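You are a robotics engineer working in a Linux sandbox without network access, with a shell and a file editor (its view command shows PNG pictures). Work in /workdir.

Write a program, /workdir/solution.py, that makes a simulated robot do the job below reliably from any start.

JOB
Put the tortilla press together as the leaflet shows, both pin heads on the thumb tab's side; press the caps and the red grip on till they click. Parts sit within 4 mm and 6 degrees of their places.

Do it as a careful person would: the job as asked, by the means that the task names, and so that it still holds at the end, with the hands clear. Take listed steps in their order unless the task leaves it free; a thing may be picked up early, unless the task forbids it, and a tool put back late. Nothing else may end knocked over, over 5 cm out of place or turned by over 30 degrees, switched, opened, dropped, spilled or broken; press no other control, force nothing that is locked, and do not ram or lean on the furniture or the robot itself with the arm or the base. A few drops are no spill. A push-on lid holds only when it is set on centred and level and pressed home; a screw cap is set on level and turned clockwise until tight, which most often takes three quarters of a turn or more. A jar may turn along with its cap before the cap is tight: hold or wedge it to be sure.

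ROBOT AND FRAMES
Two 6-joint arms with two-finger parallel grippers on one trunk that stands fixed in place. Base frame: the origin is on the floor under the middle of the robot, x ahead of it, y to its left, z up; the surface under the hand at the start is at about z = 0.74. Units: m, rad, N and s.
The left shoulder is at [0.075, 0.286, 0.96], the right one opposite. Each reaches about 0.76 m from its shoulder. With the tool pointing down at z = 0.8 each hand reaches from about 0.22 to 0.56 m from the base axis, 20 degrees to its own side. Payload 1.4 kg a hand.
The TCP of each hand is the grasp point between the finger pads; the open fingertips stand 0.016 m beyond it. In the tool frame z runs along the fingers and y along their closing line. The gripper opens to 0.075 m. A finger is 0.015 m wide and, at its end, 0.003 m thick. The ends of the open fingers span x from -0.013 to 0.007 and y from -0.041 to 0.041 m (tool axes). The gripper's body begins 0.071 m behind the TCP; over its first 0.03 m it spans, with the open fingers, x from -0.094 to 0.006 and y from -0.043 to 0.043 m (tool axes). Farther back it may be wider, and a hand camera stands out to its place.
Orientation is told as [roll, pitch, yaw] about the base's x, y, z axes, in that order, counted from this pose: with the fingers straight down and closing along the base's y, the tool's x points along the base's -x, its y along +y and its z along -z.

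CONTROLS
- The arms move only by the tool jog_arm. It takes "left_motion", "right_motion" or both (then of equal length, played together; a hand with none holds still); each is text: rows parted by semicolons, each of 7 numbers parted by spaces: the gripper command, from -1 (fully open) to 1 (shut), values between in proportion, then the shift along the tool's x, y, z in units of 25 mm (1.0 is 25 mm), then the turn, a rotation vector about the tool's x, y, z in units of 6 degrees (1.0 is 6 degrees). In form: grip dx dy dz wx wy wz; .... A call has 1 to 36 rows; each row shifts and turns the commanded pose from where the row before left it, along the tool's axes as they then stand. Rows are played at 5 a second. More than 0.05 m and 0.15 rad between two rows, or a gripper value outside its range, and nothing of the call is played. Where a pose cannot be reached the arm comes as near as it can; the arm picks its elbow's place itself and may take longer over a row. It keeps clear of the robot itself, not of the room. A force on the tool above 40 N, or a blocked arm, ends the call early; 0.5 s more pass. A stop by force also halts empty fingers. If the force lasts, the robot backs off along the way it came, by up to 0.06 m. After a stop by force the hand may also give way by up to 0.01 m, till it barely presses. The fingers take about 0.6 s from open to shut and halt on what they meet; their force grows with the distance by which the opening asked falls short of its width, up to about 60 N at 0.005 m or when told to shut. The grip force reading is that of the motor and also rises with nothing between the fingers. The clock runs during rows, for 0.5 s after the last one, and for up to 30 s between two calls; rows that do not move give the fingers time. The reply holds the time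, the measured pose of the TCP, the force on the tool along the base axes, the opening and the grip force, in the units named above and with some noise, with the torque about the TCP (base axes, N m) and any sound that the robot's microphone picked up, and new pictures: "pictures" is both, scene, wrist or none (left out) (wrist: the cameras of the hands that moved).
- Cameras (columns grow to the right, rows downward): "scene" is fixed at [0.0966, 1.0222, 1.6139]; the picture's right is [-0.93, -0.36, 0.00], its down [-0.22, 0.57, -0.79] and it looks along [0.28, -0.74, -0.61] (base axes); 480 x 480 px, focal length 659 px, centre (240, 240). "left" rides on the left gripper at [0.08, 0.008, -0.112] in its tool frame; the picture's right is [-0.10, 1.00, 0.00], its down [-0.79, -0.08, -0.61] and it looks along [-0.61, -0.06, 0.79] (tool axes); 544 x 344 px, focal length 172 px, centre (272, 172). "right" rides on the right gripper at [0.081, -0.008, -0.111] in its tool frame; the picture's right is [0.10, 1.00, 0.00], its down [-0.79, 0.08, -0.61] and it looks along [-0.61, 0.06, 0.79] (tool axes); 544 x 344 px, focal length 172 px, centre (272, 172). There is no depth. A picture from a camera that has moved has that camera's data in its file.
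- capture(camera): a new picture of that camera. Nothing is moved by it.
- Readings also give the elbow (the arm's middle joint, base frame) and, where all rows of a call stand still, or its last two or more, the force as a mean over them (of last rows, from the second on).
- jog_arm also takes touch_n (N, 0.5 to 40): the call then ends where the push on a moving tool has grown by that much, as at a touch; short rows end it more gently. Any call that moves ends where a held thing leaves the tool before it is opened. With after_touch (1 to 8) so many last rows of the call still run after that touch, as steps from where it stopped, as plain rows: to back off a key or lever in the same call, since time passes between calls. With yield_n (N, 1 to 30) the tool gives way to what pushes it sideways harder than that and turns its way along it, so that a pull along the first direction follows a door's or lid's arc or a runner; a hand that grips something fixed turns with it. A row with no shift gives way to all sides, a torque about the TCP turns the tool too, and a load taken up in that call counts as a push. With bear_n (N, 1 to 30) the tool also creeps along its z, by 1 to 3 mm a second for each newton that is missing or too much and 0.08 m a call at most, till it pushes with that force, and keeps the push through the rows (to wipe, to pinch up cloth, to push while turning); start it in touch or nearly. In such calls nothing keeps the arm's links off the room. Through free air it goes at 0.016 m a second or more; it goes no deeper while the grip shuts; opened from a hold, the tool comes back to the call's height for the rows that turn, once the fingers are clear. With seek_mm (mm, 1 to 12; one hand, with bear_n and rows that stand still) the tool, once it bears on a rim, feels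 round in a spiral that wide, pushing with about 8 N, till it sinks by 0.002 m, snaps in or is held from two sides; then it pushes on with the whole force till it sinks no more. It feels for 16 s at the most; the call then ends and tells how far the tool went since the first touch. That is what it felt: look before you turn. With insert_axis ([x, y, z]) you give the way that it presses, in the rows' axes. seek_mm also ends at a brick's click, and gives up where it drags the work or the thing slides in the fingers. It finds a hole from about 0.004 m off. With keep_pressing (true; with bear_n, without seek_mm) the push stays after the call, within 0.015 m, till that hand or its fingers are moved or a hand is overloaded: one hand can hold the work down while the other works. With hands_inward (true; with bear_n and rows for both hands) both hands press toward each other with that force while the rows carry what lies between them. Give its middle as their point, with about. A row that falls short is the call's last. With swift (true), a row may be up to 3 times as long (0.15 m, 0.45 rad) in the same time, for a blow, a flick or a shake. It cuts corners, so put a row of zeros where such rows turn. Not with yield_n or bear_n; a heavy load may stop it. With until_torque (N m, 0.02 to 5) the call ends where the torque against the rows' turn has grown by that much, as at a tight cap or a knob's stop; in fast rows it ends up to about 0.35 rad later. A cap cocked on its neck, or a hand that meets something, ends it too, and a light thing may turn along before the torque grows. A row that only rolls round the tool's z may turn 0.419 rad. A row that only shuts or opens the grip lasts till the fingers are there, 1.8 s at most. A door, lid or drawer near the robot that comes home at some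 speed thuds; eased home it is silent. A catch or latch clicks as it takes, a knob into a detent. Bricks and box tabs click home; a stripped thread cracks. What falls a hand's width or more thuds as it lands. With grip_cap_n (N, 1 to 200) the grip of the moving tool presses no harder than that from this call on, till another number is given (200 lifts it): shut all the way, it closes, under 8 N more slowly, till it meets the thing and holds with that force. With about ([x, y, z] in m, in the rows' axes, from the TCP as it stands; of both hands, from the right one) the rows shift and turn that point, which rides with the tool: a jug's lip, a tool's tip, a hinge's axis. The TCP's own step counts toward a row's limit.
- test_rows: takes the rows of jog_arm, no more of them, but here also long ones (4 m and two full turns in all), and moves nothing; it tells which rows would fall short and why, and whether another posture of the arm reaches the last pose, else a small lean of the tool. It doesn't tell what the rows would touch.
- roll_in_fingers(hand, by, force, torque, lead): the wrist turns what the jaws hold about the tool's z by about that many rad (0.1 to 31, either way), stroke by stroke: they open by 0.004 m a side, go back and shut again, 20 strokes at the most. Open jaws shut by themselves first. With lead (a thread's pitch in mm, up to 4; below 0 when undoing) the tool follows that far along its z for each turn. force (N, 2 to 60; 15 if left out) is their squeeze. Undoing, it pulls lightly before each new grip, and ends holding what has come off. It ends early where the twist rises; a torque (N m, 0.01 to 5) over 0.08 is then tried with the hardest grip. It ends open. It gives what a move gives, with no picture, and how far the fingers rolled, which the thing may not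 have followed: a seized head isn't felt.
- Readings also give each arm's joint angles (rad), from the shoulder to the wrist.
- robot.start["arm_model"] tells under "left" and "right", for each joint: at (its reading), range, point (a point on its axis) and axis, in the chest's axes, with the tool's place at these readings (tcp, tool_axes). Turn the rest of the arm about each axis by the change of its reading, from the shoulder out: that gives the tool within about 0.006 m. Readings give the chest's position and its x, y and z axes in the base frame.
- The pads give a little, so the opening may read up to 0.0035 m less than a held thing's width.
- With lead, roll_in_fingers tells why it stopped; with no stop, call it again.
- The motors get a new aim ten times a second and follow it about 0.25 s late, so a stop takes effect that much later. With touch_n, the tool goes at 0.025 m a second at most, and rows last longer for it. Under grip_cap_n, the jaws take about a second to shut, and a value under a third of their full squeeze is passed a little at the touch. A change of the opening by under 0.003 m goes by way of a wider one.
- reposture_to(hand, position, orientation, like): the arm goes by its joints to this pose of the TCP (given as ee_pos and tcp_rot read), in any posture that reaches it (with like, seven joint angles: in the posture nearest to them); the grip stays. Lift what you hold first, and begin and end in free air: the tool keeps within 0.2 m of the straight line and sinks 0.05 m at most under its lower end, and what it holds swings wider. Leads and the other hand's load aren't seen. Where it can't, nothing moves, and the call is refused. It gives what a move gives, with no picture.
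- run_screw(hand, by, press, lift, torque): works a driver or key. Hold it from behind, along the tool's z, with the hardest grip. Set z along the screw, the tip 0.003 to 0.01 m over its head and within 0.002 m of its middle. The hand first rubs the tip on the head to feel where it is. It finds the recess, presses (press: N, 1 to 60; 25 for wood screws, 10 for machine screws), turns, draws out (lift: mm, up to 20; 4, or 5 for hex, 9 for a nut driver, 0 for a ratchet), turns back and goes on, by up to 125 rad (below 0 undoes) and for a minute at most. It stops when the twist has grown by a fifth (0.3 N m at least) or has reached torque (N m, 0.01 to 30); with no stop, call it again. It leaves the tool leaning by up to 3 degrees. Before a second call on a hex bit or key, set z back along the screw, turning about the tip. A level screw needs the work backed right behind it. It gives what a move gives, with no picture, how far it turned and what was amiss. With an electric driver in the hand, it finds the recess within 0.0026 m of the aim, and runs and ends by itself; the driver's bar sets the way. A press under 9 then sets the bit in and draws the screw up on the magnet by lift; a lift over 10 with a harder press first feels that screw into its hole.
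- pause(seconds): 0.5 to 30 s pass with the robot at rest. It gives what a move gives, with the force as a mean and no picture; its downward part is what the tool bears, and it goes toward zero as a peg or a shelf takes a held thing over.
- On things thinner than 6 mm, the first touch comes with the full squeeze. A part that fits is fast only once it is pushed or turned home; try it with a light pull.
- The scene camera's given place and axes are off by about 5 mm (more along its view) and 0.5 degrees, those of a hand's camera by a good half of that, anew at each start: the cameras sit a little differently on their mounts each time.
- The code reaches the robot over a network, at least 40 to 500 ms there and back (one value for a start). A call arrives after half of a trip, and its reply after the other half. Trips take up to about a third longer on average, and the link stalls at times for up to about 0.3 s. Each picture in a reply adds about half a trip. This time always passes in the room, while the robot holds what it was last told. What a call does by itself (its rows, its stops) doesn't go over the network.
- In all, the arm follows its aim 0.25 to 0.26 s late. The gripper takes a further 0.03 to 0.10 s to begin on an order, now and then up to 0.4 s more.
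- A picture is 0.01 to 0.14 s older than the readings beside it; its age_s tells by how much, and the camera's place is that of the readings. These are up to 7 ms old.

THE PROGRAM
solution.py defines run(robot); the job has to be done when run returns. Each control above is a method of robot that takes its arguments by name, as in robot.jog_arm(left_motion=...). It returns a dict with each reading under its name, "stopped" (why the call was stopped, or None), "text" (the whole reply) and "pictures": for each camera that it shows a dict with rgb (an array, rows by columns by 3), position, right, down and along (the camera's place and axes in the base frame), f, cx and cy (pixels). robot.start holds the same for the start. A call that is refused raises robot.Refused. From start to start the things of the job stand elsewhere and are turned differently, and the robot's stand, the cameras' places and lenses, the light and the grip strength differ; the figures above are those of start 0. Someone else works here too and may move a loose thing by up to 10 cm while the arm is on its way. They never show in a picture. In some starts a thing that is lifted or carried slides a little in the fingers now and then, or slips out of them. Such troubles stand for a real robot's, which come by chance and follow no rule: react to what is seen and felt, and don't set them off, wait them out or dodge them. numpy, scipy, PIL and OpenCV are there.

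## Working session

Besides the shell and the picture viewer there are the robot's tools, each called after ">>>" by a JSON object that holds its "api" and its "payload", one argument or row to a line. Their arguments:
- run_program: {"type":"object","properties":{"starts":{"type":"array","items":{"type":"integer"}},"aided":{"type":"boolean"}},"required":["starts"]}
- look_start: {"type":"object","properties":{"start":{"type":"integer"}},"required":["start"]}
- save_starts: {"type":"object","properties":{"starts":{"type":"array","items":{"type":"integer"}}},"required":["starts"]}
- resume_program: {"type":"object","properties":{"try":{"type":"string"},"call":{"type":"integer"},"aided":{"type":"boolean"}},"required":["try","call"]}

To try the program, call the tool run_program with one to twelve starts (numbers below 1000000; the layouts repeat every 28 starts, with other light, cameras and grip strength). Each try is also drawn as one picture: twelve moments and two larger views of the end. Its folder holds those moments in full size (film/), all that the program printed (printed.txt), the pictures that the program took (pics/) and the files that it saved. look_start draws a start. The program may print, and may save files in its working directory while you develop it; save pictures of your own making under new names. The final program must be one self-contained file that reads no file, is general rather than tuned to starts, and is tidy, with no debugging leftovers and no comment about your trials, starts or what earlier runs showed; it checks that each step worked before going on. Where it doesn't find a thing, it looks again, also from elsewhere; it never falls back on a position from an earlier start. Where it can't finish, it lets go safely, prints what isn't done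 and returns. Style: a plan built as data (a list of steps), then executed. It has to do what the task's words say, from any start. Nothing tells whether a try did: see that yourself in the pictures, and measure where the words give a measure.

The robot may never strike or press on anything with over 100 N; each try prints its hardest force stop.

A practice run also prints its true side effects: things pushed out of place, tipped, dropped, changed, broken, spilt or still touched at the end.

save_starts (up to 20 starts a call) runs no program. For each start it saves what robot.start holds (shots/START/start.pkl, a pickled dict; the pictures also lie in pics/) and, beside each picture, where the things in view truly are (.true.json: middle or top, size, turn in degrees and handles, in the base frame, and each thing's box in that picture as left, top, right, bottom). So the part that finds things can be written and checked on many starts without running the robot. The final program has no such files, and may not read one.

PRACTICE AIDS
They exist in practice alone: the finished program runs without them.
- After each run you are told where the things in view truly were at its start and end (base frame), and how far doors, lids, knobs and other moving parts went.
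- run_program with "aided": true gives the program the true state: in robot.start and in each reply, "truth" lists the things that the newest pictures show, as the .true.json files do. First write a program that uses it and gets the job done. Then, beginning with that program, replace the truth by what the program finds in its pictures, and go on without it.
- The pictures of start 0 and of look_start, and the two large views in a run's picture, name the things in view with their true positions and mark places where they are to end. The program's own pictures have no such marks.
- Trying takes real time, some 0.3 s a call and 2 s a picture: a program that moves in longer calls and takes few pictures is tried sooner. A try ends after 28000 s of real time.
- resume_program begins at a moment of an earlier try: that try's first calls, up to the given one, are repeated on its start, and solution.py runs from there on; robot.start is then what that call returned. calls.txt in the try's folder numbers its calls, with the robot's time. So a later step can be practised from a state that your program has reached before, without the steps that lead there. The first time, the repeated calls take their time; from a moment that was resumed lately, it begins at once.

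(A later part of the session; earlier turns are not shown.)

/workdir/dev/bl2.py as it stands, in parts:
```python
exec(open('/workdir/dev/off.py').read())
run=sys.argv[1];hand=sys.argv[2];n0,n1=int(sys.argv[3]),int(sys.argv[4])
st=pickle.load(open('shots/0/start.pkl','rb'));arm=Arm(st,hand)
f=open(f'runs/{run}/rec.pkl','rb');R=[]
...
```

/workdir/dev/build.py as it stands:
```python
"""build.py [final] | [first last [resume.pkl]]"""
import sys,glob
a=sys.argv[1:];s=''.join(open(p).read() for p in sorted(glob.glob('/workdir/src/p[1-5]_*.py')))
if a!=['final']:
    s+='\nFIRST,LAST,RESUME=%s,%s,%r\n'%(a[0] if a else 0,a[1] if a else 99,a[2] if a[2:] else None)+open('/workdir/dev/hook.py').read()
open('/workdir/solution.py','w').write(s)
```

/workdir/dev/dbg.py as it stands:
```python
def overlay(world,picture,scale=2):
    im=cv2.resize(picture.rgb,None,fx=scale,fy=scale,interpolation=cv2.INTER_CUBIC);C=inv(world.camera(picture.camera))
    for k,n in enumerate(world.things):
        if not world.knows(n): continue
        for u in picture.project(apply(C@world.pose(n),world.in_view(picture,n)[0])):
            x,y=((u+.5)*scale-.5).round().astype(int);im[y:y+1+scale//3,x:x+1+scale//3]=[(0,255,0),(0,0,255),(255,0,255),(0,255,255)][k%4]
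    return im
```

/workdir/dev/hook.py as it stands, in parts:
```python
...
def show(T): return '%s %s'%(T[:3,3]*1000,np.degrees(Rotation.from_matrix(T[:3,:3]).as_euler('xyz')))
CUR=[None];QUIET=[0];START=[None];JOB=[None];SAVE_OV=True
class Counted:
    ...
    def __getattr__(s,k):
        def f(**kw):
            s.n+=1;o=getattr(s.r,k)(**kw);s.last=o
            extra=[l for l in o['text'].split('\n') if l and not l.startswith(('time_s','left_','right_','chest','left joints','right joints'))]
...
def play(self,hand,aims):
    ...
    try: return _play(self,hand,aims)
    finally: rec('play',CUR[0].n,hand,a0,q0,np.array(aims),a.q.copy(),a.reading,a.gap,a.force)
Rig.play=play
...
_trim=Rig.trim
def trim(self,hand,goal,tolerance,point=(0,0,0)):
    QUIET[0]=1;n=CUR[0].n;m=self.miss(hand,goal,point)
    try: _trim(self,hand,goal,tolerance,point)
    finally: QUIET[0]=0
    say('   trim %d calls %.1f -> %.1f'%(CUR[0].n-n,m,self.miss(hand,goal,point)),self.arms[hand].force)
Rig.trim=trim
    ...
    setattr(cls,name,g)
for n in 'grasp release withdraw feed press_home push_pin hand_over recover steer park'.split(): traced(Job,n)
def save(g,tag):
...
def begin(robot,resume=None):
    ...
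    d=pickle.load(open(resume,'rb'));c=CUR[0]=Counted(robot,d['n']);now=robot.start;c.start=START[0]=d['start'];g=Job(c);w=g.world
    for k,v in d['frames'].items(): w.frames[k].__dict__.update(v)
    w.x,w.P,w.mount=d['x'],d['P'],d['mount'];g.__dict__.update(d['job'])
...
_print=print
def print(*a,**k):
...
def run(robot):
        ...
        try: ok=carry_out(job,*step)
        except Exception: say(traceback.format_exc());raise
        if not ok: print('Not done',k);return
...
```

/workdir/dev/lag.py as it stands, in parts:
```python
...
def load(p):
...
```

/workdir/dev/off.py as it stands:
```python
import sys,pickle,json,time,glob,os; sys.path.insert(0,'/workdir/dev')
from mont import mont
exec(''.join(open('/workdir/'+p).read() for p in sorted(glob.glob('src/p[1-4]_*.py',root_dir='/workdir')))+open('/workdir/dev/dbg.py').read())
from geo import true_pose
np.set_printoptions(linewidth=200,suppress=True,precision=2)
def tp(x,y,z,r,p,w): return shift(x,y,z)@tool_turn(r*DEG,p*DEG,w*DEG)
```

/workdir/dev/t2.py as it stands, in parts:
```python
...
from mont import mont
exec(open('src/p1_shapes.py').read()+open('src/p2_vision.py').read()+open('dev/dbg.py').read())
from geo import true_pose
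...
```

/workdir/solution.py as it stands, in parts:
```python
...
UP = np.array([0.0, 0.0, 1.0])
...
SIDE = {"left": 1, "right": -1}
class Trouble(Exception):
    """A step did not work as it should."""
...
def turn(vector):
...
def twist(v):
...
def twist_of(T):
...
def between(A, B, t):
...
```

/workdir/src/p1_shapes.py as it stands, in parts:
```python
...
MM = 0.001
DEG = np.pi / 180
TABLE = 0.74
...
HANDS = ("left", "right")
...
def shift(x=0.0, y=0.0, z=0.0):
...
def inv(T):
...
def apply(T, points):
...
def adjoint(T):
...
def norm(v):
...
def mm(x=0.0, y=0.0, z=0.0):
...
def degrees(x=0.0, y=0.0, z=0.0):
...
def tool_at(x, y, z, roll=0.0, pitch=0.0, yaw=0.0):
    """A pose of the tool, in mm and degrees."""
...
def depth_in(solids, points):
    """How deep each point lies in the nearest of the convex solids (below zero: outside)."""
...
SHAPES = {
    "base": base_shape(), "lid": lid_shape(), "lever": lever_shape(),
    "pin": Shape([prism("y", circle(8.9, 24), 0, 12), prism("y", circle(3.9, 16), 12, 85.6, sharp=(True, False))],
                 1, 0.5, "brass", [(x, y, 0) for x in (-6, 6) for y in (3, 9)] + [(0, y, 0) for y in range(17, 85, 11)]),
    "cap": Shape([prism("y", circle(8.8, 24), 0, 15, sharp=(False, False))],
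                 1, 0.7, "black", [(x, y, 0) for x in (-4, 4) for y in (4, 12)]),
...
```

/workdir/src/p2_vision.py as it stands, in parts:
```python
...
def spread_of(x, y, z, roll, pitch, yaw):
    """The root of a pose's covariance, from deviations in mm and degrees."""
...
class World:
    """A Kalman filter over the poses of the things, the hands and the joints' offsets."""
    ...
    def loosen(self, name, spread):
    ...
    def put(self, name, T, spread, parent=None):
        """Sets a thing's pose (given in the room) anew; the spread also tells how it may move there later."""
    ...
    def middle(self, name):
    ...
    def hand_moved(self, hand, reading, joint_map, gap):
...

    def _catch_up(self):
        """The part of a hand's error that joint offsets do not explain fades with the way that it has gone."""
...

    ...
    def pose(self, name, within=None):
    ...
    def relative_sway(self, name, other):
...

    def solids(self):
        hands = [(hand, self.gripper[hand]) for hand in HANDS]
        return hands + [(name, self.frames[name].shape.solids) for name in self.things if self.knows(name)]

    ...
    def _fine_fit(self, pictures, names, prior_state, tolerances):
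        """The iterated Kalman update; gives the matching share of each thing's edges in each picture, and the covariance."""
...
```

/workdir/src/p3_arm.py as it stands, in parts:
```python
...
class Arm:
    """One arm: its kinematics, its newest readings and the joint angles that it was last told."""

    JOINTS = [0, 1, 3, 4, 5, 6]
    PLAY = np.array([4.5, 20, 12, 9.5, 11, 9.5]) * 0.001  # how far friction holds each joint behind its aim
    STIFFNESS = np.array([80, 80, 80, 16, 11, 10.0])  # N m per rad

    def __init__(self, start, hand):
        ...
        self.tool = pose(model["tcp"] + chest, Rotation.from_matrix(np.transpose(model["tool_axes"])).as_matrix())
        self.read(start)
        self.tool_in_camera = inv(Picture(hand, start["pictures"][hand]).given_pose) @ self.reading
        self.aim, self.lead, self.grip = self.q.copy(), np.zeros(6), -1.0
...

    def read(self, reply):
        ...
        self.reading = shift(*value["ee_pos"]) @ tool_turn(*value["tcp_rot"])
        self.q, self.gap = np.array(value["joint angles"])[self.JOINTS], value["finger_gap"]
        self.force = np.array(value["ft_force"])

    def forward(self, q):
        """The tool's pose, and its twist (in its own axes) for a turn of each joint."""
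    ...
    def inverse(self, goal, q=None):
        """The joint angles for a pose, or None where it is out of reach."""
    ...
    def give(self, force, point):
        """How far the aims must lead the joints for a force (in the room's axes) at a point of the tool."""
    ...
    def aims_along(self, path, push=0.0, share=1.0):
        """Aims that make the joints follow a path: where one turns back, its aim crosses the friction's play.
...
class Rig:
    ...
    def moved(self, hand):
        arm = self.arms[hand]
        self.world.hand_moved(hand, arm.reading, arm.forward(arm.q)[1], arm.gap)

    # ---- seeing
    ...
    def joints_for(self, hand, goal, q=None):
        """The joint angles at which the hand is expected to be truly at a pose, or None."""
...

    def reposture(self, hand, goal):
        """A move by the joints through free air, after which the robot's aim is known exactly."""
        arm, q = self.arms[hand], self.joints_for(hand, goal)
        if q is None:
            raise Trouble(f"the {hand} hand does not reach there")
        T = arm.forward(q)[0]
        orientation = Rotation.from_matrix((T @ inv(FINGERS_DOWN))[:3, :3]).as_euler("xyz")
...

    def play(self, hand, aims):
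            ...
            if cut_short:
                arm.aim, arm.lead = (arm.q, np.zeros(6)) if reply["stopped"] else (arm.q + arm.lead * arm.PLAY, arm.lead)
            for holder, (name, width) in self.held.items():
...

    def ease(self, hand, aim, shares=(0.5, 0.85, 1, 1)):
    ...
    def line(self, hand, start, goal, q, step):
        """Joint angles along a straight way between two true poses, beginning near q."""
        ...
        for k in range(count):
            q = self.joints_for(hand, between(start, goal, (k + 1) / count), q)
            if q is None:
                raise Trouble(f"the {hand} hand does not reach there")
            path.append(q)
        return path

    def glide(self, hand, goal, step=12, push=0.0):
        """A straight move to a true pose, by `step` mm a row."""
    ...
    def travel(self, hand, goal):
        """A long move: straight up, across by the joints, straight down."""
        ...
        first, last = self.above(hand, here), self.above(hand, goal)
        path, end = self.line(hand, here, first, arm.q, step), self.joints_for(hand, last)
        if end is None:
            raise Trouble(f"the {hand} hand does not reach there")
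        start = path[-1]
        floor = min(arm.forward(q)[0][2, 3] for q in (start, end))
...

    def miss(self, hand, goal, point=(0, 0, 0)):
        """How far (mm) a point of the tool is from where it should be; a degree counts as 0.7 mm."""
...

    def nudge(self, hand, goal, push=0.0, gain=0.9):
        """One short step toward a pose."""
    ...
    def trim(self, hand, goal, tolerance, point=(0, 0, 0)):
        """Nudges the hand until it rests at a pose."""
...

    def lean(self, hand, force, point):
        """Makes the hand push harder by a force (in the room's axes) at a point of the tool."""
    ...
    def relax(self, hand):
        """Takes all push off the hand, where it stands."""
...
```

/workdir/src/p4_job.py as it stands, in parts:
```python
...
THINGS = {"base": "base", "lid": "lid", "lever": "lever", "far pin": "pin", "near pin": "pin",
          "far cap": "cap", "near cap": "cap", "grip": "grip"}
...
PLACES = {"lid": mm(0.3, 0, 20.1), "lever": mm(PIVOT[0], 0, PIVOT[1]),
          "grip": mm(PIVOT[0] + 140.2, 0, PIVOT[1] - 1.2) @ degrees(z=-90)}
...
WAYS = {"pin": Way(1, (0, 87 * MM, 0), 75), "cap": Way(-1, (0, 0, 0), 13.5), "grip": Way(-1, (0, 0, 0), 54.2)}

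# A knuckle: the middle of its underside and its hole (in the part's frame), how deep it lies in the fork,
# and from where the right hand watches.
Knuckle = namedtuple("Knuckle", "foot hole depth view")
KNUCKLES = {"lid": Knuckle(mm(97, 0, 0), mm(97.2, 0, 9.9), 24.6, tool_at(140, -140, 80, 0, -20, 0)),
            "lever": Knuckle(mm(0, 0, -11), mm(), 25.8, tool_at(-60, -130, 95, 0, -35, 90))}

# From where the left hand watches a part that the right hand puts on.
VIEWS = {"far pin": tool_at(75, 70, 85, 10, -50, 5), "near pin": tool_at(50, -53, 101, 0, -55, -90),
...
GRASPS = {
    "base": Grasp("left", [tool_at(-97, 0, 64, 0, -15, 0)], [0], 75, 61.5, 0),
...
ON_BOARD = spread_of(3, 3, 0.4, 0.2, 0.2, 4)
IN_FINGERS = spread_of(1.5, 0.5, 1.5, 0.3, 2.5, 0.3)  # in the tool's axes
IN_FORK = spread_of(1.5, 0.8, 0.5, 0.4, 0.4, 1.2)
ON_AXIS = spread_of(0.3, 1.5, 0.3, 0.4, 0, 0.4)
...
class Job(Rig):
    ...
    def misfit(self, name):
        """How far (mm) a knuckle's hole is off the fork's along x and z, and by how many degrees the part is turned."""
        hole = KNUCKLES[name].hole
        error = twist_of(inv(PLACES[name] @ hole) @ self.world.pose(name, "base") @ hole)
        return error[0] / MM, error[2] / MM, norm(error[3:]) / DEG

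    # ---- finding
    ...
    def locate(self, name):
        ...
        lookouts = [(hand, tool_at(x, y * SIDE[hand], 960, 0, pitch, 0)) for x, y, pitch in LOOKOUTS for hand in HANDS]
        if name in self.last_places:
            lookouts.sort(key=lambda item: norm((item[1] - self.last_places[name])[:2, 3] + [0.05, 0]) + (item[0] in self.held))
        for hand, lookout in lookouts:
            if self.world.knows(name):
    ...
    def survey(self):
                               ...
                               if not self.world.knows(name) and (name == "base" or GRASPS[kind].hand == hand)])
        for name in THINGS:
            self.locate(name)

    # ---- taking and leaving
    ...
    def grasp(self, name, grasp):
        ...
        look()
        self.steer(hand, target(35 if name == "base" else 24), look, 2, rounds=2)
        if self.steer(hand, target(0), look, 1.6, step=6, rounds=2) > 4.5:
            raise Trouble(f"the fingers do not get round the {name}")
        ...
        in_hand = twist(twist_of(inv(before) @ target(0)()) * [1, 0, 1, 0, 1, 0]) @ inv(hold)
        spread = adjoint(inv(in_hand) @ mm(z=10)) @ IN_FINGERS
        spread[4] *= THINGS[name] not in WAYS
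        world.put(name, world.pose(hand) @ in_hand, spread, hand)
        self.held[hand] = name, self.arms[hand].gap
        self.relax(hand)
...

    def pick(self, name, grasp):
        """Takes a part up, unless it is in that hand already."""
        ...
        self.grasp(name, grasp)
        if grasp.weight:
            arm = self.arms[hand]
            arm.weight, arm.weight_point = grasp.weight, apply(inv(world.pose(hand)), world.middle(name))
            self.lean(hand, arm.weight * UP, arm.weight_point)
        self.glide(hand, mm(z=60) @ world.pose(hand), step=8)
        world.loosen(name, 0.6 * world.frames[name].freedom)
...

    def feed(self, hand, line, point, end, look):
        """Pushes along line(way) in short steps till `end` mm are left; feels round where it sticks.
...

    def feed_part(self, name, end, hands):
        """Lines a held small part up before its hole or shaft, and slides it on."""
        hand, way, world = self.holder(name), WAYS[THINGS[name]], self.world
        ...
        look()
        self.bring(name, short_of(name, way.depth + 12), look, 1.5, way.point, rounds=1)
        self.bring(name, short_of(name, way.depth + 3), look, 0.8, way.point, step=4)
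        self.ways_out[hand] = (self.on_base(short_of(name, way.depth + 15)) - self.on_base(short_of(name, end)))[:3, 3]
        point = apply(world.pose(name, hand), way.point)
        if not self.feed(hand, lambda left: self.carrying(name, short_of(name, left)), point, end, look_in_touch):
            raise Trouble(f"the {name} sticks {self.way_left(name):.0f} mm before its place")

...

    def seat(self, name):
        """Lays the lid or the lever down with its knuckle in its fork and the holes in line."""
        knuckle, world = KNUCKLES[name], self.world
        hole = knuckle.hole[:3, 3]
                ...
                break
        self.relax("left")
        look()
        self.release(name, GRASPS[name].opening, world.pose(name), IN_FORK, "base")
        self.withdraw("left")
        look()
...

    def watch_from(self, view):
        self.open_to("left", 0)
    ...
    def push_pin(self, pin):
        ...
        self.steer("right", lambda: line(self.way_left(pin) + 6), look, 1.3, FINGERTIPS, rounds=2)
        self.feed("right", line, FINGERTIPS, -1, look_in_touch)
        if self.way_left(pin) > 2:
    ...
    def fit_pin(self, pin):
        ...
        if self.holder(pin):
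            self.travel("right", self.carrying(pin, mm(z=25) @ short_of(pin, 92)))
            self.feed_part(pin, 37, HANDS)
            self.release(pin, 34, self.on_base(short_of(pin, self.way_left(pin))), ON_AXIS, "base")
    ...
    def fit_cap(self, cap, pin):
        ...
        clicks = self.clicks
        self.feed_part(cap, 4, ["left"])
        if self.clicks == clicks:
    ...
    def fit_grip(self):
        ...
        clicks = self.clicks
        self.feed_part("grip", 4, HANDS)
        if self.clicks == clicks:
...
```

```bash
cd /workdir; cat dev/obs.py dev/obs2.py; grep -n "out of reach\|would meet" -r runs/02[0-6]*/dev.txt | cut -c1-330 | head -8
```

```text
exec(open('/workdir/dev/r2.py').read().split("if __name__")[0].replace("for h in HANDS: print(h,A[h].low,A[h].high)",""))
from scipy.spatial import cKDTree
def box(x0,x1,y,z0,z1,s=8):
    g=np.stack(np.meshgrid(*[np.linspace(a,b,int((b-a)/s)+2) for a,b in((x0,x1),(-y,y),(z0,z1))]),-1).reshape(-1,3)
    return g[(g[:,0]==x0)|(g[:,0]==x1)|(abs(g[:,1])==y)|(g[:,2]==z0)|(g[:,2]==z1)]
def cloud(gap):
    v=np.random.default_rng(0).normal(size=(150,3));v/=norm(v)[:,None]
    F=[box(-8-0.72*(16-z),7,gap/2+3+0.3*(16-z),z,z+.1) for z in range(-64,17,8)]
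    return np.vstack(F+[box(-94,8,50,-105,-64),box(-76,-12,35,-200,-105),v*30+[80,0,-112]])*MM
def dist(TL,gl,TR,gr): return cKDTree(apply(TL,CL[gl])).query(apply(TR,CL[gr]))[0].min()*1000
CL={g:cloud(g) for g in (0,4,8,18,75)}
class Fake(Picture):
    def __init__(s,cam): s.camera=cam;s.f=172;s.centre=np.array([272,172.]);s.size=np.array([544,344])
    def nearest_edges(s,at,n,t): return np.zeros(len(at)),np.full(len(at),.7)
def mm(x=0,y=0,z=0): return shift(x*MM,y*MM,z*MM)
def sigma(hole,TL,gl=0,d=-3):
    w=World({'base':'base','lid':'lid','lever':'lever','pin':'pin'});PIN=mm(hole[0],-EAR_OUT-87+d,hole[1]);TR=PIN@T(0,27,0,0,-25,90)@mm(z=-9)
    w.hand_moved('left',TL,np.eye(6),gl*MM);w.hand_moved('right',TR,np.eye(6),.008)
    w.put('base',np.eye(4),spread_of(2,2,.3,.1,.1,1));w.put('lid',mm(.3,0,20.1),spread_of(1,1,.3,.3,.3,1),'base');w.put('pin',PIN,spread_of(1,2,2,3,0,1),'right')
    if hole==PIVOT: w.put('lever',mm(hole[0],0,hole[1]),spread_of(1,1,.3,.3,.3,1),'base')
    for c in HANDS:
        p=Fake(c);_,w.P=w._fine_fit(p,[n for n in w.things if w.frames[n].known],w.x.copy())
    J=w.relative_sway('pin','base');J=J[:3]+np.cross(J[3:].T,[0,.087,0]).T;return np.sqrt(np.diag(J@w.P@J.T))*1000
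def right_poses(hole):
    PIN=lambda d:mm(hole[0],-EAR_OUT-87+d,hole[1])
    return [(PIN(d)@T(0,27,0,0,-25,90)@mm(z=-9),8) for d in (0,38)]+[(PIN(75)@T(0,-17,6,0,-42,90),4)]
def clear(hole,TL,gl): return [dist(TL,gl,TR,g) for TR,g in right_poses(hole)]
if __name__=='__main__':
    print('run020',clear(HINGE,T(100,37,87,25,-35,0),0),sigma(HINGE,T(100,37,87,25,-35,0)))
    print('run019',clear(HINGE,T(175,65,70,0,-22,0),0),sigma(HINGE,T(175,65,70,0,-22,0)))
    print('run021',clear(HINGE,T(75,75,85,10,-50,10),75),sigma(HINGE,T(75,75,85,10,-50,10),75))
    for hole in (HINGE,PIVOT):
        for TR,g in right_poses(hole): print([marg(A['right'],shift(.345,y,TABLE)@TR) for y in (-.046,.074)])
    parts=[(np.eye(4),SHAPES['base'].solids),(mm(0,0,20),SHAPES['lid'].solids),(mm(-97,0,56),SHAPES['lever'].solids)]
    rng=np.random.default_rng(1)
    for hole in (HINGE,PIVOT):
        def cost(v):
            TL=T(*v);pts=apply(TL,CL[0])
            if pts[:,2].min()<.05 or pts[:,0].min()<-.175: return 9
            if max(depth_in(s,apply(inv(P),pts)).max() for P,s in parts[:2+(hole==PIVOT)])>-.015: return 9
            if min(clear(hole,TL,0))<28: return 9
            for y in (-.046,.074):
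                q=A['left'].inverse(shift(.345,y,TABLE)@TL)
                if q is None or np.minimum(q-A['left'].low,A['left'].high-q).min()<.1: return 9
            s=sigma(hole,TL);return np.hypot(s[0],s[2])
        pop=[];t0=time.time()
        while time.time()-t0<60:
            v=rng.uniform([-150,-60,60,-40,-75,-170],[200,160,150,40,0,40]);c=cost(v)
            if c<9: pop.append((c,v))
        while time.time()-t0<130:
            pop=sorted(pop,key=lambda a:a[0])[:12];v=pop[rng.integers(len(pop))][1]+rng.normal(size=6)*7;pop.append((cost(v),v))
        for c,v in sorted(pop,key=lambda a:a[0])[:6]: print(hole,round(c,2),v.round(),sigma(hole,T(*v)),'cam',apply(T(*v),[.08,0,-.112])*1000)
exec(open('/workdir/dev/obs.py').read().split("\nif __name__")[0])
def at_cam(c,r,p,w): R=T(0,0,0,r,p,w);return shift(*(np.array(c)*MM-apply(R,[.08,0,-.112])))@R
for hole,L in ((HINGE,[((-58,55,96),10,-50,10),((-45,55,90),10,-50,25),((-30,40,90),0,-50,40),((-20,20,95),0,-50,45),((-40,60,90),0,-55,-70)]),
  (PIVOT,[((x,y,z),0,p,w) for x,y,z in ((20,90,100),(40,70,100),(60,90,100),(60,40,100),(30,30,105),(90,60,100)) for p,w in((-55,-90),(-55,-110))])):
    for c,r,p,w in L:
        TL=at_cam(c,r,p,w);pc=apply(inv(TL@nominal_mount('left')),np.array([[hole[0],y,hole[1]] for y in (-30,-75,-115)]+[[hole[0],45,hole[1]]])*MM)
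        qs=[A['left'].inverse(shift(.345,y,TABLE)@TL) for y in (-.046,.074)]
        print(c,r,p,w,'tcp',(TL[:3,3]*1000).round(),sigma(hole,TL),np.round(clear(hole,TL,0)),Fake('left').project(pc).round().tolist(),[None if q is None else round(np.minimum(q-A['left'].low,A['left'].high-q).min(),2) for q in qs])
runs/020_start0/dev.txt:2:228 jog_ l p[440.3  39.1 829.1] gap 0.2 F[-3.9, 5.2, -0.3]  left hand out of reach, approached as far as the arm can: row 8 (row 8: the arm would meet the other arm; short by 0.004 m and 0.017 rad)
runs/020_start0/dev.txt:7:231 jog_ l p[439.5  42.1 830.4] gap 0.2 F[-3.9, 5.4, 1.3]  left hand out of reach, approached as far as the arm can: row 1 (row 1: the arm would meet the other arm; short by 0.013 m and 0.052 rad)
runs/020_start0/dev.txt:8:232 jog_ l p[439.6  42.  830.4] gap 0.2 F[-5.1, 5.5, 0.1]  left hand out of reach, approached as far as the arm can: row 1 (row 1: the arm would meet the other arm; short by 0.018 m and 0.052 rad)
runs/020_start0/dev.txt:9:233 jog_ l p[439.6  42.  830.4] gap 0.2 F[-4.8, 6.1, 0.2]  left hand out of reach, approached as far as the arm can: row 1 (row 1: the arm would meet the other arm; short by 0.018 m and 0.07 rad)
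runs/020_start0/dev.txt:10:234 jog_ l p[439.6  41.9 830.4] gap 0.2 F[-4.3, 5.3, 0.5]  left hand out of reach, approached as far as the arm can: row 1 (row 1: the arm would meet the other arm; short by 0.018 m and 0.07 rad)
runs/020_start0/dev.txt:11:235 jog_ l p[439.7  41.8 830.4] gap 0.2 F[-3.4, 5.3, -0.2]  left hand out of reach, approached as far as the arm can: row 1 (row 1: the arm would meet the other arm; short by 0.018 m and 0.07 rad)
runs/024_start0/dev.txt:25:466 jog_ r p[291.6 150.3 796.9] gap 15.1 F[0.2, 0.8, 1.6]  right hand out of reach, approached as far as the arm can: row 6 (row 6: the arm would meet the robot's body; short by 0.009 m and 0.0 rad)
runs/024_start0/dev.txt:26:467 jog_ r p[292.2 151.2 797.1] gap 15.1 F[-0.3, 0.0, 1.2]  right hand out of reach, approached as far as the arm can: row 1 (row 1: the arm would meet the robot's body; short by 0.011 m and 0.0 rad)
```

```bash
cd /workdir; cat > dev/obs3.py <<'E'
exec(open('/workdir/dev/off.py').read())
from scipy.spatial import cKDTree
st=pickle.load(open('shots/0/start.pkl','rb'));A={h:Arm(st,h) for h in HANDS}
def box(x0,x1,y,z0,z1,s=8):
    g=np.stack(np.meshgrid(*[np.linspace(a,b,int((b-a)/s)+2) for a,b in((x0,x1),(-y,y),(z0,z1))]),-1).reshape(-1,3)
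    return g[(g[:,0]==x0)|(g[:,0]==x1)|(abs(g[:,1])==y)|(g[:,2]==z0)|(g[:,2]==z1)]
def cloud(gap):
    v=np.random.default_rng(0).normal(size=(150,3));v/=norm(v)[:,None]
    F=[box(-8-0.72*(16-z),7,gap/2+3+0.3*(16-z),z,z+.1) for z in range(-64,17,8)]
    return np.vstack(F+[box(-94,8,50,-105,-64),box(-76,-12,35,-200,-105),v*30+[80,0,-112]])*MM
CL={g:cloud(g) for g in (0,4,8,18,22,36,75)}
def dist(TL,gl,TR,gr): return cKDTree(apply(TL,CL[gl])).query(apply(TR,CL[gr]))[0].min()*1000
class Fake(Picture):
    def __init__(s,cam): s.camera=cam;s.f=172;s.centre=np.array([272,172.]);s.size=np.array([544,344])
    def nearest_edges(s,at,n,t): return np.zeros(len(at)),np.full(len(at),.7)
def margin(h,T):
    out=[]
    for y in (-.056,.084):
        q=A[h].inverse(shift(.345,y,TABLE)@T)
        out.append(-1 if q is None else np.minimum(q-A[h].low,A[h].high-q).min())
    return min(out)
def depth(T,g,names):
    pts=apply(T,CL[g]);return min(pts[:,2].min(),*[-depth_in(SHAPES[n].solids,apply(inv(PLACES.get(n,np.eye(4))),pts)).max() for n in names])*1000
def seat_sigma(name,TR,gr=0):
    w=World({'base':'base','lid':'lid','lever':'lever'});TL=PLACES[name]@GRASPS[name].poses[0]
    w.hand_moved('left',TL,np.eye(6),.016);w.hand_moved('right',TR,np.eye(6),gr*MM)
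    w.put('base',np.eye(4),spread_of(2,2,.3,.1,.1,1))
    if name=='lever': w.put('lid',PLACES['lid'],spread_of(.3,.3,.1,.1,.1,.3),'base')
    w.put(name,PLACES[name],spread_of(2,2,2,1,1,1),'base')
    ps=[Fake('right')];_,w.P=w._fine_fit(ps,{p:['base',name] for p in ps},w.x.copy(),(1,))
    J=adjoint(inv(KNUCKLES[name].hole))@w.relative_sway(name,'base');return np.sqrt(np.diag(J@w.P@J.T))/np.repeat([MM,DEG],3)
def search(cost,lo,hi,secs=25):
    rng=np.random.default_rng(1);pop=[];t0=time.time()
    while time.time()-t0<secs:
        v=rng.uniform(lo,hi);c=cost(v)
        if c<9: pop.append((c,v))
    while time.time()-t0<2*secs:
        pop=sorted(pop,key=lambda a:a[0])[:12];v=pop[rng.integers(len(pop))][1]+rng.normal(size=6)*6;pop.append((cost(v),v))
    return sorted(pop,key=lambda a:a[0])[:5]
if __name__=='__main__':
  for name in KNUCKLES:
    TL=PLACES[name]@GRASPS[name].poses[0];foot=PLACES[name]@KNUCKLES[name].foot
    Ls=[TL,mm(z=70)@TL,mm(0,5,30)@foot@degrees(x=10)@inv(foot)@TL]
    V=KNUCKLES[name].view
    print(name,'now',seat_sigma(name,V,75),seat_sigma(name,V),[dist(L,18,V,75) for L in Ls],margin('right',V))
    def cost(v):
        T=tool_at(*v)
        if depth(T,0,['base','lid'])<25 or apply(T,CL[0])[:,2].min()<.05 or apply(T,CL[0])[:,0].min()<-.165 or margin('right',T)<.1 or min(dist(L,18,T,0) for L in Ls)<38: return 9
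        s=seat_sigma(name,T);return np.sqrt(s[0]**2+.3*s[1]**2+.5*s[2]**2+s[5]**2)
    for c,v in search(cost,[-150,-180,60,-30,-60,-30],[200,-40,150,30,0,130]): print(round(c,2),v.round(),seat_sigma(name,tool_at(*v)),'cam',apply(tool_at(*v),[.08,0,-.112])*1000)
E
OMP_NUM_THREADS=1 python3 dev/obs3.py
```

```text
lid now [0.36 0.78 0.64 0.43 0.49 0.26] [0.36 0.78 0.64 0.43 0.49 0.26] [np.float64(38.877965625346846), np.float64(50.430734337726534), np.float64(30.018136203455587)] 0.7573033884879306
0.53 [  29. -124.  128.  -11.  -71.   55.] [0.25 0.57 0.4  0.2  0.16 0.22] cam [ -62.33 -218.68   88.63]
0.54 [  31. -124.  139.  -20.  -71.   69.] [0.25 0.57 0.39 0.2  0.16 0.23] cam [ -50.26 -226.47   96.19]
0.54 [  19. -119.  138.  -21.  -70.   71.] [0.25 0.58 0.4  0.21 0.17 0.22] cam [ -60.49 -224.51   99.25]
0.54 [  25. -125.  141.  -22.  -71.   71.] [0.25 0.58 0.4  0.2  0.17 0.23] cam [ -54.57 -229.4    99.46]
0.54 [  30. -129.  140.  -22.  -68.   68.] [0.25 0.58 0.41 0.2  0.17 0.22] cam [ -56.73 -230.24  103.84]
lever now [0.74 1.47 0.65 0.87 0.31 0.69] [0.97 1.67 0.85 0.92 0.37 0.7 ] [np.float64(45.92110695592702), np.float64(39.79674773929825), np.float64(22.765868129628476)] 0.5250406232735751
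0.74 [  85. -121.   67.   15.    4.   32.] [0.38 0.56 0.41 0.52 0.34 0.47] cam [  38.81 -182.14  181.12]
0.75 [  87. -122.   68.   16.    4.   30.] [0.38 0.57 0.42 0.51 0.33 0.47] cam [  38.25 -184.35  180.35]
0.76 [  91. -118.   77.   18.   -1.   29.] [0.38 0.59 0.42 0.54 0.33 0.48] cam [  36.4  -187.67  181.97]
0.76 [  81. -118.   76.   16.    6.   26.] [0.4  0.58 0.45 0.56 0.36 0.46] cam [  33.65 -174.8   192.33]
0.76 [  88. -115.   82.   17.    2.   30.] [0.39 0.58 0.44 0.55 0.37 0.48] cam [  36.85 -181.13  190.98]
```

```bash
cd /workdir; cp -r src src_028; python3 - <<'E'
import re
def sub(path,a,b):
    s=open(path).read();assert s.count(a)==1,(path,s.count(a),a);open(path,'w').write(s.replace(a,b))
p='src/p3_arm.py'
sub(p,'''    PLAY = np.array([4.5, 20, 12, 9.5, 11, 9.5]) * 0.001  # how far friction holds each joint behind its aim
''','''    BACKLASH = np.array([2.5, 0.8, 0, 0, 1, 1]) * 0.001  # how far each link may trail its motor
    PLAY = np.array([4.5, 20, 12, 9.5, 11, 9.5]) * 0.001 + BACKLASH  # how far it trails its aim, with friction
''')
sub(p,'''        self.read(start)
        self.tool_in_camera''','''        self.motors, self.slack = self.zero, np.zeros(6)
        self.read(start)
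        self.tool_in_camera''')
sub(p,'''        self.q, self.gap = np.array(value["joint angles"])[self.JOINTS], value["finger_gap"]
        self.force = np.array(value["ft_force"])
''','''        motors = np.array(value["joint angles"])[self.JOINTS]
        self.slack = (self.slack + self.motors - motors).clip(-self.BACKLASH, self.BACKLASH)
        self.motors, self.q, self.gap = motors, motors + self.slack, value["finger_gap"]
''')
sub(p,'''        self.world.hand_moved(hand, arm.reading, arm.forward(arm.q)[1], arm.gap)
''','''        joint_map = arm.forward(arm.q)[1]
        self.world.hand_moved(hand, arm.reading @ twist(joint_map @ arm.slack), joint_map, arm.gap)
''')
sub(p,'''(arm.q, np.zeros(6)) if reply["stopped"]''','''(arm.motors, np.zeros(6)) if reply["stopped"]''')
sub(p,'''    def reposture(self, hand, goal):
        """A move by the joints through free air, after which the robot's aim is known exactly."""
        arm, q = self.arms[hand], self.joints_for(hand, goal)
        if q is None:
            raise Trouble(f"the {hand} hand does not reach there")
''','''    def reach(self, hand, goal, q=None):
        q = self.joints_for(hand, goal, q)
        if q is None:
            raise Trouble(f"the {hand} hand does not reach there")
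        return q

    def reposture(self, hand, goal):
        """A move by the joints through free air, after which the robot's aim is known exactly."""
        arm, q = self.arms[hand], self.reach(hand, goal)
''')
sub(p,'''            q = self.joints_for(hand, between(start, goal, (k + 1) / count), q)
            if q is None:
                raise Trouble(f"the {hand} hand does not reach there")
''','''            q = self.reach(hand, between(start, goal, (k + 1) / count), q)
''')
sub(p,'''self.joints_for(hand, last)
        if end is None:
            raise Trouble(f"the {hand} hand does not reach there")
''','''self.reach(hand, last)
''')
s=open(p).read()
a=s.index('    def nudge(');b=s.index('    def lean(')
s=s[:a]+'''    def trim(self, hand, goal, tolerance, point=(0, 0, 0), nudges=7):
        """Nudges the hand until it rests at a pose."""
        arm = self.arms[hand]
        for k in range(nudges):
            if self.miss(hand, goal, point) < tolerance * (1 + 0.1 * k):
                break
            before = arm.q
            self.ease(hand, arm.aims_along([before + 0.9 * (self.reach(hand, goal, before) - before)], share=0.7)[0])
            arm.lead = arm.lead * np.where(np.abs(arm.q - before) < 0.0015, 0.8, 1)

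    def steer(self, hand, goal, look, tolerance, point=(0, 0, 0), step=8, rounds=3):
        """Moves and looks in turn until the hand is seen at goal(); gives the miss that is left (mm)."""
        if self.miss(hand, goal()) > 6:
            self.glide(hand, goal(), step)
            look()
        for k in range(rounds):
            if self.miss(hand, goal(), point) < tolerance * (1 + 0.2 * k):
                break
            self.trim(hand, goal(), 0.8 * tolerance, point)
            look()
        return self.miss(hand, goal(), point)

    def feed(self, hand, line, point, mouth, end, look):
        """Pushes the hand along line(way) till `end` mm are left; tells whether it got there.

        Till `mouth` mm are left it steers, and feels round on a rim that it meets. From there on the bore
        leads the way: the hand only pushes, harder and with a wiggle where it sticks.
        """
        def way_now():
            a, b = apply(line(0), point), apply(line(1), point)
            return (apply(self.world.pose(hand), point) - a) @ (b - a) / MM ** 2

        arm, force, bias, stalls, was_inside = self.arms[hand], 0.0, np.zeros(6), 0, False
        for k in range(80):
            way, axis = way_now(), (line(0) - line(1))[:3, 3] / MM
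            inside = way < mouth - 4
            stalls, was_inside = stalls * (inside == was_inside), inside
            if way < end + 0.5 or stalls > (22 if not inside else 10 if way > end + 2.5 else 1):
                break
            if inside:
                step, bias, aside = min(8, way - end + 0.5), 0.4 * bias, np.eye(4)
                push = force * (axis + 0.5 * (stalls > 1) * turn(axis * 2.4 * stalls) @ UP)
            else:
                spot = max(0, stalls - 1) // 2
                step, push = 2.5, force * axis
                aside = shift(*turn(axis * 2.4 * spot) @ UP * np.sqrt(spot) * MM)
                bias += 0.6 * (k > 0) * (self.reach(hand, aside @ line(way), arm.q) - arm.q)
                bias = bias.clip(-arm.PLAY, arm.PLAY)
            q = self.reach(hand, aside @ line(way - step), arm.q)
            arm.lead = ((q - arm.q) / 0.002).clip(-1, 1)
            self.ease(hand, q + arm.lead * arm.PLAY + bias + arm.give(push, point), (0.3, 0.6, 0.85, 1, 1))
            if k % 2 or force > 3:
                look()
            if way - way_now() < 0.25 * step:
                stalls, force = stalls + 1, min(force + 1.2, 7) if inside else min(force + 0.5, 1.5)
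            else:
                stalls, force = stalls * (not inside and way < mouth + 2), 0.7 * force
        look()
        return way_now() < end + 2.5

'''+s[b:]
open(p,'w').write(s)

p='src/p2_vision.py'
sub(p,'''    def solids(self):
        hands''','''    def assume(self, rate, error, deviation):
        """Takes as measured that a figure, which moves with the state at this rate, is zero."""
        gain = self.P @ rate / (rate @ self.P @ rate + deviation ** 2)
        self.x, self.P = self.x - gain * error, self.P - np.outer(gain, rate @ self.P)

    def solids(self):
        hands''')
s=open(p).read().replace('_catch_up','catch_up');open(p,'w').write(s)

p='src/p4_job.py'
sub(p,'tool_at(-60, -130, 95, 0, -35, 90)','tool_at(85, -121, 72, 15, 0, 32)')
sub(p,'''IN_FINGERS = spread_of(1.5, 0.5, 1.5, 0.3, 2.5, 0.3)  # in the tool's axes
''','''IN_FINGERS = spread_of(1.5, 0, 1.5, 0, 2.5, 0)  # in the tool's axes
ACROSS_FINGERS = spread_of(0, 0.5, 0, 0.25, 0, 0.25)
''')
sub(p,'''        """How far (mm) a knuckle's hole is off the fork's along x and z, and by how many degrees the part is turned."""
        hole = KNUCKLES[name].hole
        error = twist_of(inv(PLACES[name] @ hole) @ self.world.pose(name, "base") @ hole)
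        return error[0] / MM, error[2] / MM, norm(error[3:]) / DEG
''','''        """How a knuckle's hole lies off its place in the fork."""
        hole = KNUCKLES[name].hole
        return Misfit(*twist_of(inv(PLACES[name] @ hole) @ self.world.pose(name, "base") @ hole) / np.repeat([MM, DEG], 3))
''')
sub(p,'''# From where the left hand watches''','''Misfit = namedtuple("Misfit", "x y z roll pitch yaw")  # mm and degrees

# From where the left hand watches''')
sub(p,'''        self.steer(hand, target(35 if name == "base" else 24), look, 2, rounds=2)
        if self.steer(hand, target(0), look, 1.6, step=6, rounds=2) > 4.5:''','''        self.steer(hand, target(35 if name == "base" else 24), look, 3.5, rounds=2)
        if self.steer(hand, target(0), look, 3 if name == "base" else 1.7, step=6, rounds=2) > 4.5:''')
sub(p,'''        spread = adjoint(inv(in_hand) @ mm(z=10)) @ IN_FINGERS
        spread[4] *= THINGS[name] not in WAYS
        world.put(name, world.pose(hand) @ in_hand, spread, hand)
''','''        at_pads = adjoint(inv(in_hand) @ mm(z=10))
        at_pads[4] *= THINGS[name] not in WAYS
        world.put(name, world.pose(hand) @ in_hand, at_pads @ IN_FINGERS, hand)
        world.loosen(name, at_pads @ ACROSS_FINGERS)
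''')
sub(p,'''        for name in THINGS:
            self.locate(name)
''','')
sub(p,'''        if name in self.last_places:
            lookouts.sort(key=lambda item: norm((item[1] - self.last_places[name])[:2, 3] + [0.05, 0]) + (item[0] in self.held))
''','''        near = self.last_places.get(name, mm(520, 150 * SIDE[GRASPS[THINGS[name]].hand], 0))
        lookouts.sort(key=lambda item: norm((item[1] - near)[:2, 3] + [0.05, 0]) + (item[0] in self.held))
''')
s=open(p).read()
a=s.index('    def feed(self');b=s.index('    def feed_part(')
s=s[:a]+s[b:]
a=s.index('    def seat(self');b=s.index('    def watch_from(')
s=s[:a]+'''    def enter_fork(self, name):
        """Brings the knuckle of the lid or the lever down between the cheeks of its fork."""
        knuckle, world = KNUCKLES[name], self.world

        def place(y, z, roll=0):
            return PLACES[name] @ knuckle.foot @ mm(knuckle.x, y, knuckle.depth + z) @ degrees(x=roll) @ inv(knuckle.foot)

        def look():
            self.look(HANDS, name, "base")

        self.travel("left", self.carrying(name, place(0, 40)))
        world.loosen(name, 0.6 * world.frames[name].freedom)
        look()
        # The knuckle has under a millimetre to spare: rolled, one corner enters first and slides to the fork's cheek.
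        self.bring(name, place(5, 12, 10), look, 1.7, knuckle.hole[:3, 3], step=6)
        for y, z, roll in ((5, -2.6, 10), (-2, -3.6, 10), (-1, -13, 0)):
            self.glide("left", self.carrying(name, place(y, z, roll)), step=3)
            look()
        if self.misfit(name).z > knuckle.depth - 6:
            raise Trouble(f"the {name}'s knuckle rests on the fork")

    def line_up(self, name):
        """Lowers a knuckle in its fork till the part rests, and slides it till the holes are in line."""
        knuckle, world, arm = KNUCKLES[name], self.world, self.arms["left"]

        def look():
            world.catch_up()
            world.assume((adjoint(inv(knuckle.hole)) @ world.relative_sway(name, "base"))[1], self.misfit(name).y * MM, 0.6 * MM)
            self.look(HANDS, name, "base")
            return self.misfit(name)

        def place(x, y, z, roll=0.0, pitch=0.0):
            return self.carrying(name, PLACES[name] @ knuckle.hole @ mm(x, y, z) @ degrees(roll, pitch) @ inv(knuckle.hole))

        off, point = self.misfit(name), apply(world.pose(name, "left"), knuckle.hole[:3, 3])
        for _ in range(3):
            if off.z < 3:
                break
            if off.x > knuckle.x + 2:
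                self.trim("left", place(knuckle.x, 0, max(off.z, 9)), 1.2, point)
            self.glide("left", place(knuckle.x, 0, -3), step=2.5)
            off = look()
        self.relax("left")
        arm.weight = 0.7 * GRASPS[name].weight
        self.lean("left", arm.weight * UP, arm.weight_point)
        for k in range(8):
            off = look()
            if off.z > 3 or abs(off.x) < 0.6 + 0.05 * k and abs(off.yaw) < 0.5 + 0.05 * k:
                break
            self.trim("left", place(0, off.y, off.z, off.roll, off.pitch), 0.4, point, nudges=3)

    def seat(self, name):
        """Lays the lid or the lever down with its knuckle in its fork and the holes in line."""
        knuckle, world, grasp = KNUCKLES[name], self.world, GRASPS[name]
        if self.is_on_base(name) and self.misfit(name).z < 3 and abs(self.misfit(name).y) < 4:
            self.grasp(name, grasp)
        else:
            self.pick(name, grasp)
        self.locate("base")
        self.travel("right", self.on_base(knuckle.view))
        self.look(["right"], "base")
        if norm(self.misfit(name)[:3]) > 12:
            self.enter_fork(name)
        self.line_up(name)
        self.release(name, grasp.opening, world.pose(name), IN_FORK, "base")
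        self.withdraw("left")
        self.look(HANDS, name, "base")
        off = self.misfit(name)
        if abs(off.x) > 1.3 or abs(off.z) > 2.5 or abs(off.yaw) > 1.2:
            raise Trouble(f"the {name}'s hole is not in line with the fork's")

'''+s[b:]
open(p,'w').write(s)
sub(p,'''# A knuckle: the middle of its underside and its hole (in the part's frame), how deep it lies in the fork,
# and from where the right hand watches.
Knuckle = namedtuple("Knuckle", "foot hole depth view")
KNUCKLES = {"lid": Knuckle(mm(97, 0, 0), mm(97.2, 0, 9.9), 24.6, tool''','''# A knuckle: the middle of its underside and its hole (in the part's frame), how deep it lies in the fork, at
# which x it comes down (the lid's has to clear a stop), and from where the right hand watches.
Knuckle = namedtuple("Knuckle", "foot hole depth x view")
KNUCKLES = {"lid": Knuckle(mm(97, 0, 0), mm(97.2, 0, 9.9), 24.6, -3, tool''')
sub(p,'mm(), 25.8, tool','mm(), 25.8, 0, tool')
sub(p,'''        if grasp.weight:
            arm = self.arms[hand]
            arm.weight, arm.weight_point = grasp.weight, apply(inv(world.pose(hand)), world.middle(name))
            self.lean(hand, arm.weight * UP, arm.weight_point)
''','''        if grasp.weight:
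            self.bear(hand, grasp.weight)
''')
sub(p,'''        self.relax("left")
        arm.weight = 0.7 * GRASPS[name].weight
        self.lean("left", arm.weight * UP, arm.weight_point)
''','''        self.relax("left")
        self.bear("left", 0.7 * GRASPS[name].weight)
''')
sub(p,'knuckle, world, arm = KNUCKLES[name], self.world, self.arms["left"]','knuckle, world = KNUCKLES[name], self.world')
sub(p,'''    def pick(self, name''','''    def bear(self, hand, weight):
        """Lets a relaxed hand take up so much (N) of the weight of what it holds."""
        arm = self.arms[hand]
        arm.weight, arm.weight_point = weight, apply(inv(self.world.pose(hand)), self.world.middle(self.held[hand][0]))
        self.lean(hand, weight * UP, arm.weight_point)

    def pick(self, name''')
sub(p,'''        self.bring(name, short_of(name, way.depth + 12), look, 1.5, way.point, rounds=1)
        self.bring(name, short_of(name, way.depth + 3), look, 0.8, way.point, step=4)
''','''        self.bring(name, short_of(name, way.depth + 10), look, 1.8, way.point, step=6, rounds=2)
''')
sub(p,'''        if not self.feed(hand, lambda left: self.carrying(name, short_of(name, left)), point, end, look_in_touch):
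            raise''','''        self.feed(hand, lambda left: self.carrying(name, short_of(name, left)), point, way.depth, end, look_in_touch)
        if self.way_left(name) > enough:
            raise''')
sub(p,'def feed_part(self, name, end, hands):','def feed_part(self, name, end, enough, hands):')
sub(p,'''and slides it on."""''','''and slides it on till `end` mm are left."""''')
sub(p,'self.feed_part(pin, 37, HANDS)','self.feed_part(pin, 37, 54, HANDS)')
sub(p,'self.feed_part(cap, 4, ["left"])','self.feed_part(cap, 4, 8, ["left"])')
sub(p,'self.feed_part("grip", 4, HANDS)','self.feed_part("grip", 4, 10, HANDS)')
sub(p,'self.feed("right", line, FINGERTIPS, -1, look_in_touch)','self.feed("right", line, FINGERTIPS, np.inf, -0.5, look_in_touch)')
sub(p,'''            self.travel("right", self.carrying(pin, mm(z=25) @ short_of(pin, 92)))''','''            self.travel("right", self.carrying(pin, mm(z=20) @ short_of(pin, 92)))''')
p='src/p3_arm.py'
sub(p,'''        """Pushes the hand along line(way) till `end` mm are left; tells whether it got there.
''','''        """Pushes the hand along line(way) till `end` mm are left, or till it is stuck.
''')
sub(p,'''        look()
        return way_now() < end + 2.5
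''','''        look()
''')
p='dev/hook.py'
sub(p,"a.reading,a.gap,a.force)","a.reading,a.gap)")
sub(p,'''def trim(self,hand,goal,tolerance,point=(0,0,0)):''','''def trim(self,hand,goal,tolerance,point=(0,0,0),**k):''')
sub(p,'_trim(self,hand,goal,tolerance,point)','_trim(self,hand,goal,tolerance,point,**k)')
sub(p,",self.arms[hand].force)",",CUR[0].last.get(hand+'_ft_force'))")
sub(p,"'grasp release","'enter_fork line_up grasp release")
sub(p,"    for k,v in d['frames']","    d['arms']={h:{**a,'motors':a.get('motors',a['q'])} for h,a in d['arms'].items()}\n    for k,v in d['frames']")
E
python3 dev/build.py 0 99; OMP_NUM_THREADS=1 python3 -c "
import ast;ast.parse(open('solution.py').read())"; cat > dev/lint.py <<'E'
"""undefined global names and self attributes, unused definitions"""
import ast,builtins,glob,re,symtable
s=''.join(open(p).read() for p in sorted(glob.glob('/workdir/src/p[1-5]_*.py')))
top=symtable.symtable(s,'s','exec');G={x.get_name() for x in top.get_symbols() if x.is_assigned() or x.is_imported()}|set(dir(builtins))
def walk(t):
    for x in t.get_symbols():
        if x.is_global() and x.is_referenced() and x.get_name() not in G: print('undefined',x.get_name(),'in',t.get_name())
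        if t.get_type()=='function' and x.is_local() and not x.is_referenced() and not x.get_name().startswith(('_','.')) and x.get_name()!='self' and not any(x.get_name() in [y.get_name() for y in c.get_symbols()] for c in t.get_children()): print('unused local',x.get_name(),'in',t.get_name())
    for c in t.get_children(): walk(c)
walk(top)
T=ast.parse(s);defs={n.name for n in ast.walk(T) if isinstance(n,(ast.FunctionDef,ast.ClassDef))}
stored={n.attr for n in ast.walk(T) if isinstance(n,ast.Attribute) and isinstance(n.ctx,ast.Store)}|{n.id for n in ast.walk(T) if isinstance(n,ast.Name) and isinstance(n.ctx,ast.Store)}
for n in ast.walk(T):
    if isinstance(n,ast.Attribute) and isinstance(n.value,ast.Name) and n.value.id in('self','world','arm','job') and n.attr not in defs|stored: print('no attribute',n.attr,n.lineno)
for d in defs|{g for g in G if g.isupper()}:
    if len(re.findall(r'\b'+d+r'\b',s))<2 and not d.startswith('__') and d!='run': print('unused',d)
print(len(s.splitlines()),'lines; longest',max(map(len,s.splitlines())))
E
python3 dev/lint.py
```

```text
unused local P in mouth
unused local normal in mouth
unused local points in depth_in
unused local gap in hand_solids
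unused local tip in hand_solids
unused local knee in hand_solids
unused local root in hand_solids
unused local y in hand_solids
unused local z0 in hand_solids
unused local z1 in hand_solids
unused local angle in edge_map
unused local X in edge_map
unused local Y in edge_map
unused local edge in edge_map
unused local disc in edge_map
unused local names in _fine_fit
unused local wanted in company
unused local aim in ease
unused local start in ease
unused depth_in
1533 lines; longest 135
```

```bash
cd /workdir; python3 - <<'E'
s=open('dev/hook.py').read()
s=s.replace("CUR=[None]","ATTEMPTS=3;T_END=time.time()+2700\nCUR=[None]")
s=s.replace("            s.n+=1;o=","            if time.time()>T_END: raise SystemExit('time')\n            s.n+=1;o=")
s=s.replace("        except Exception: say","        except SystemExit: _print('dev time limit');return\n        except Exception: say")
open('dev/hook.py','w').write(s)
s=open('dev/lint.py').read()
s='\n'.join(l for l in s.split('\n') if 'unused local' not in l);open('dev/lint.py','w').write(s)
E
cat > dev/log.sh <<'E'
#!/bin/bash
# log.sh run from_step to_step [j]  (j keeps jog lines)
awk -v a="===== $2 " -v b="===== $3 " 'index($0,b)==1{p=0} index($0,a)==1{p=1} p' /workdir/runs/$1/dev.txt | { if [ -z "$4" ]; then grep -v '^[0-9]* jog_.*\]$'; else cat; fi; } | sed 's/ \+/ /g;s/\[ /[/g;s/ \]/]/g;s/ look / /;s/-0\.\([] ]\)/0\1/g;s/\([0-9]\)\.\([] ]\)/\1\2/g' | { if [ -z "$FULL" ]; then sed 's/| base \([0-9./]*\) \[\([^ ]* [^ ]*\) [^]]*\] \[[^ ]* [^ ]* \([^]]*\)\]/| B \1 \2 \3/'; else cat; fi; } | cut -c1-230
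E
chmod +x dev/log.sh; python3 dev/build.py 0 99
```

```text
(no output)
```

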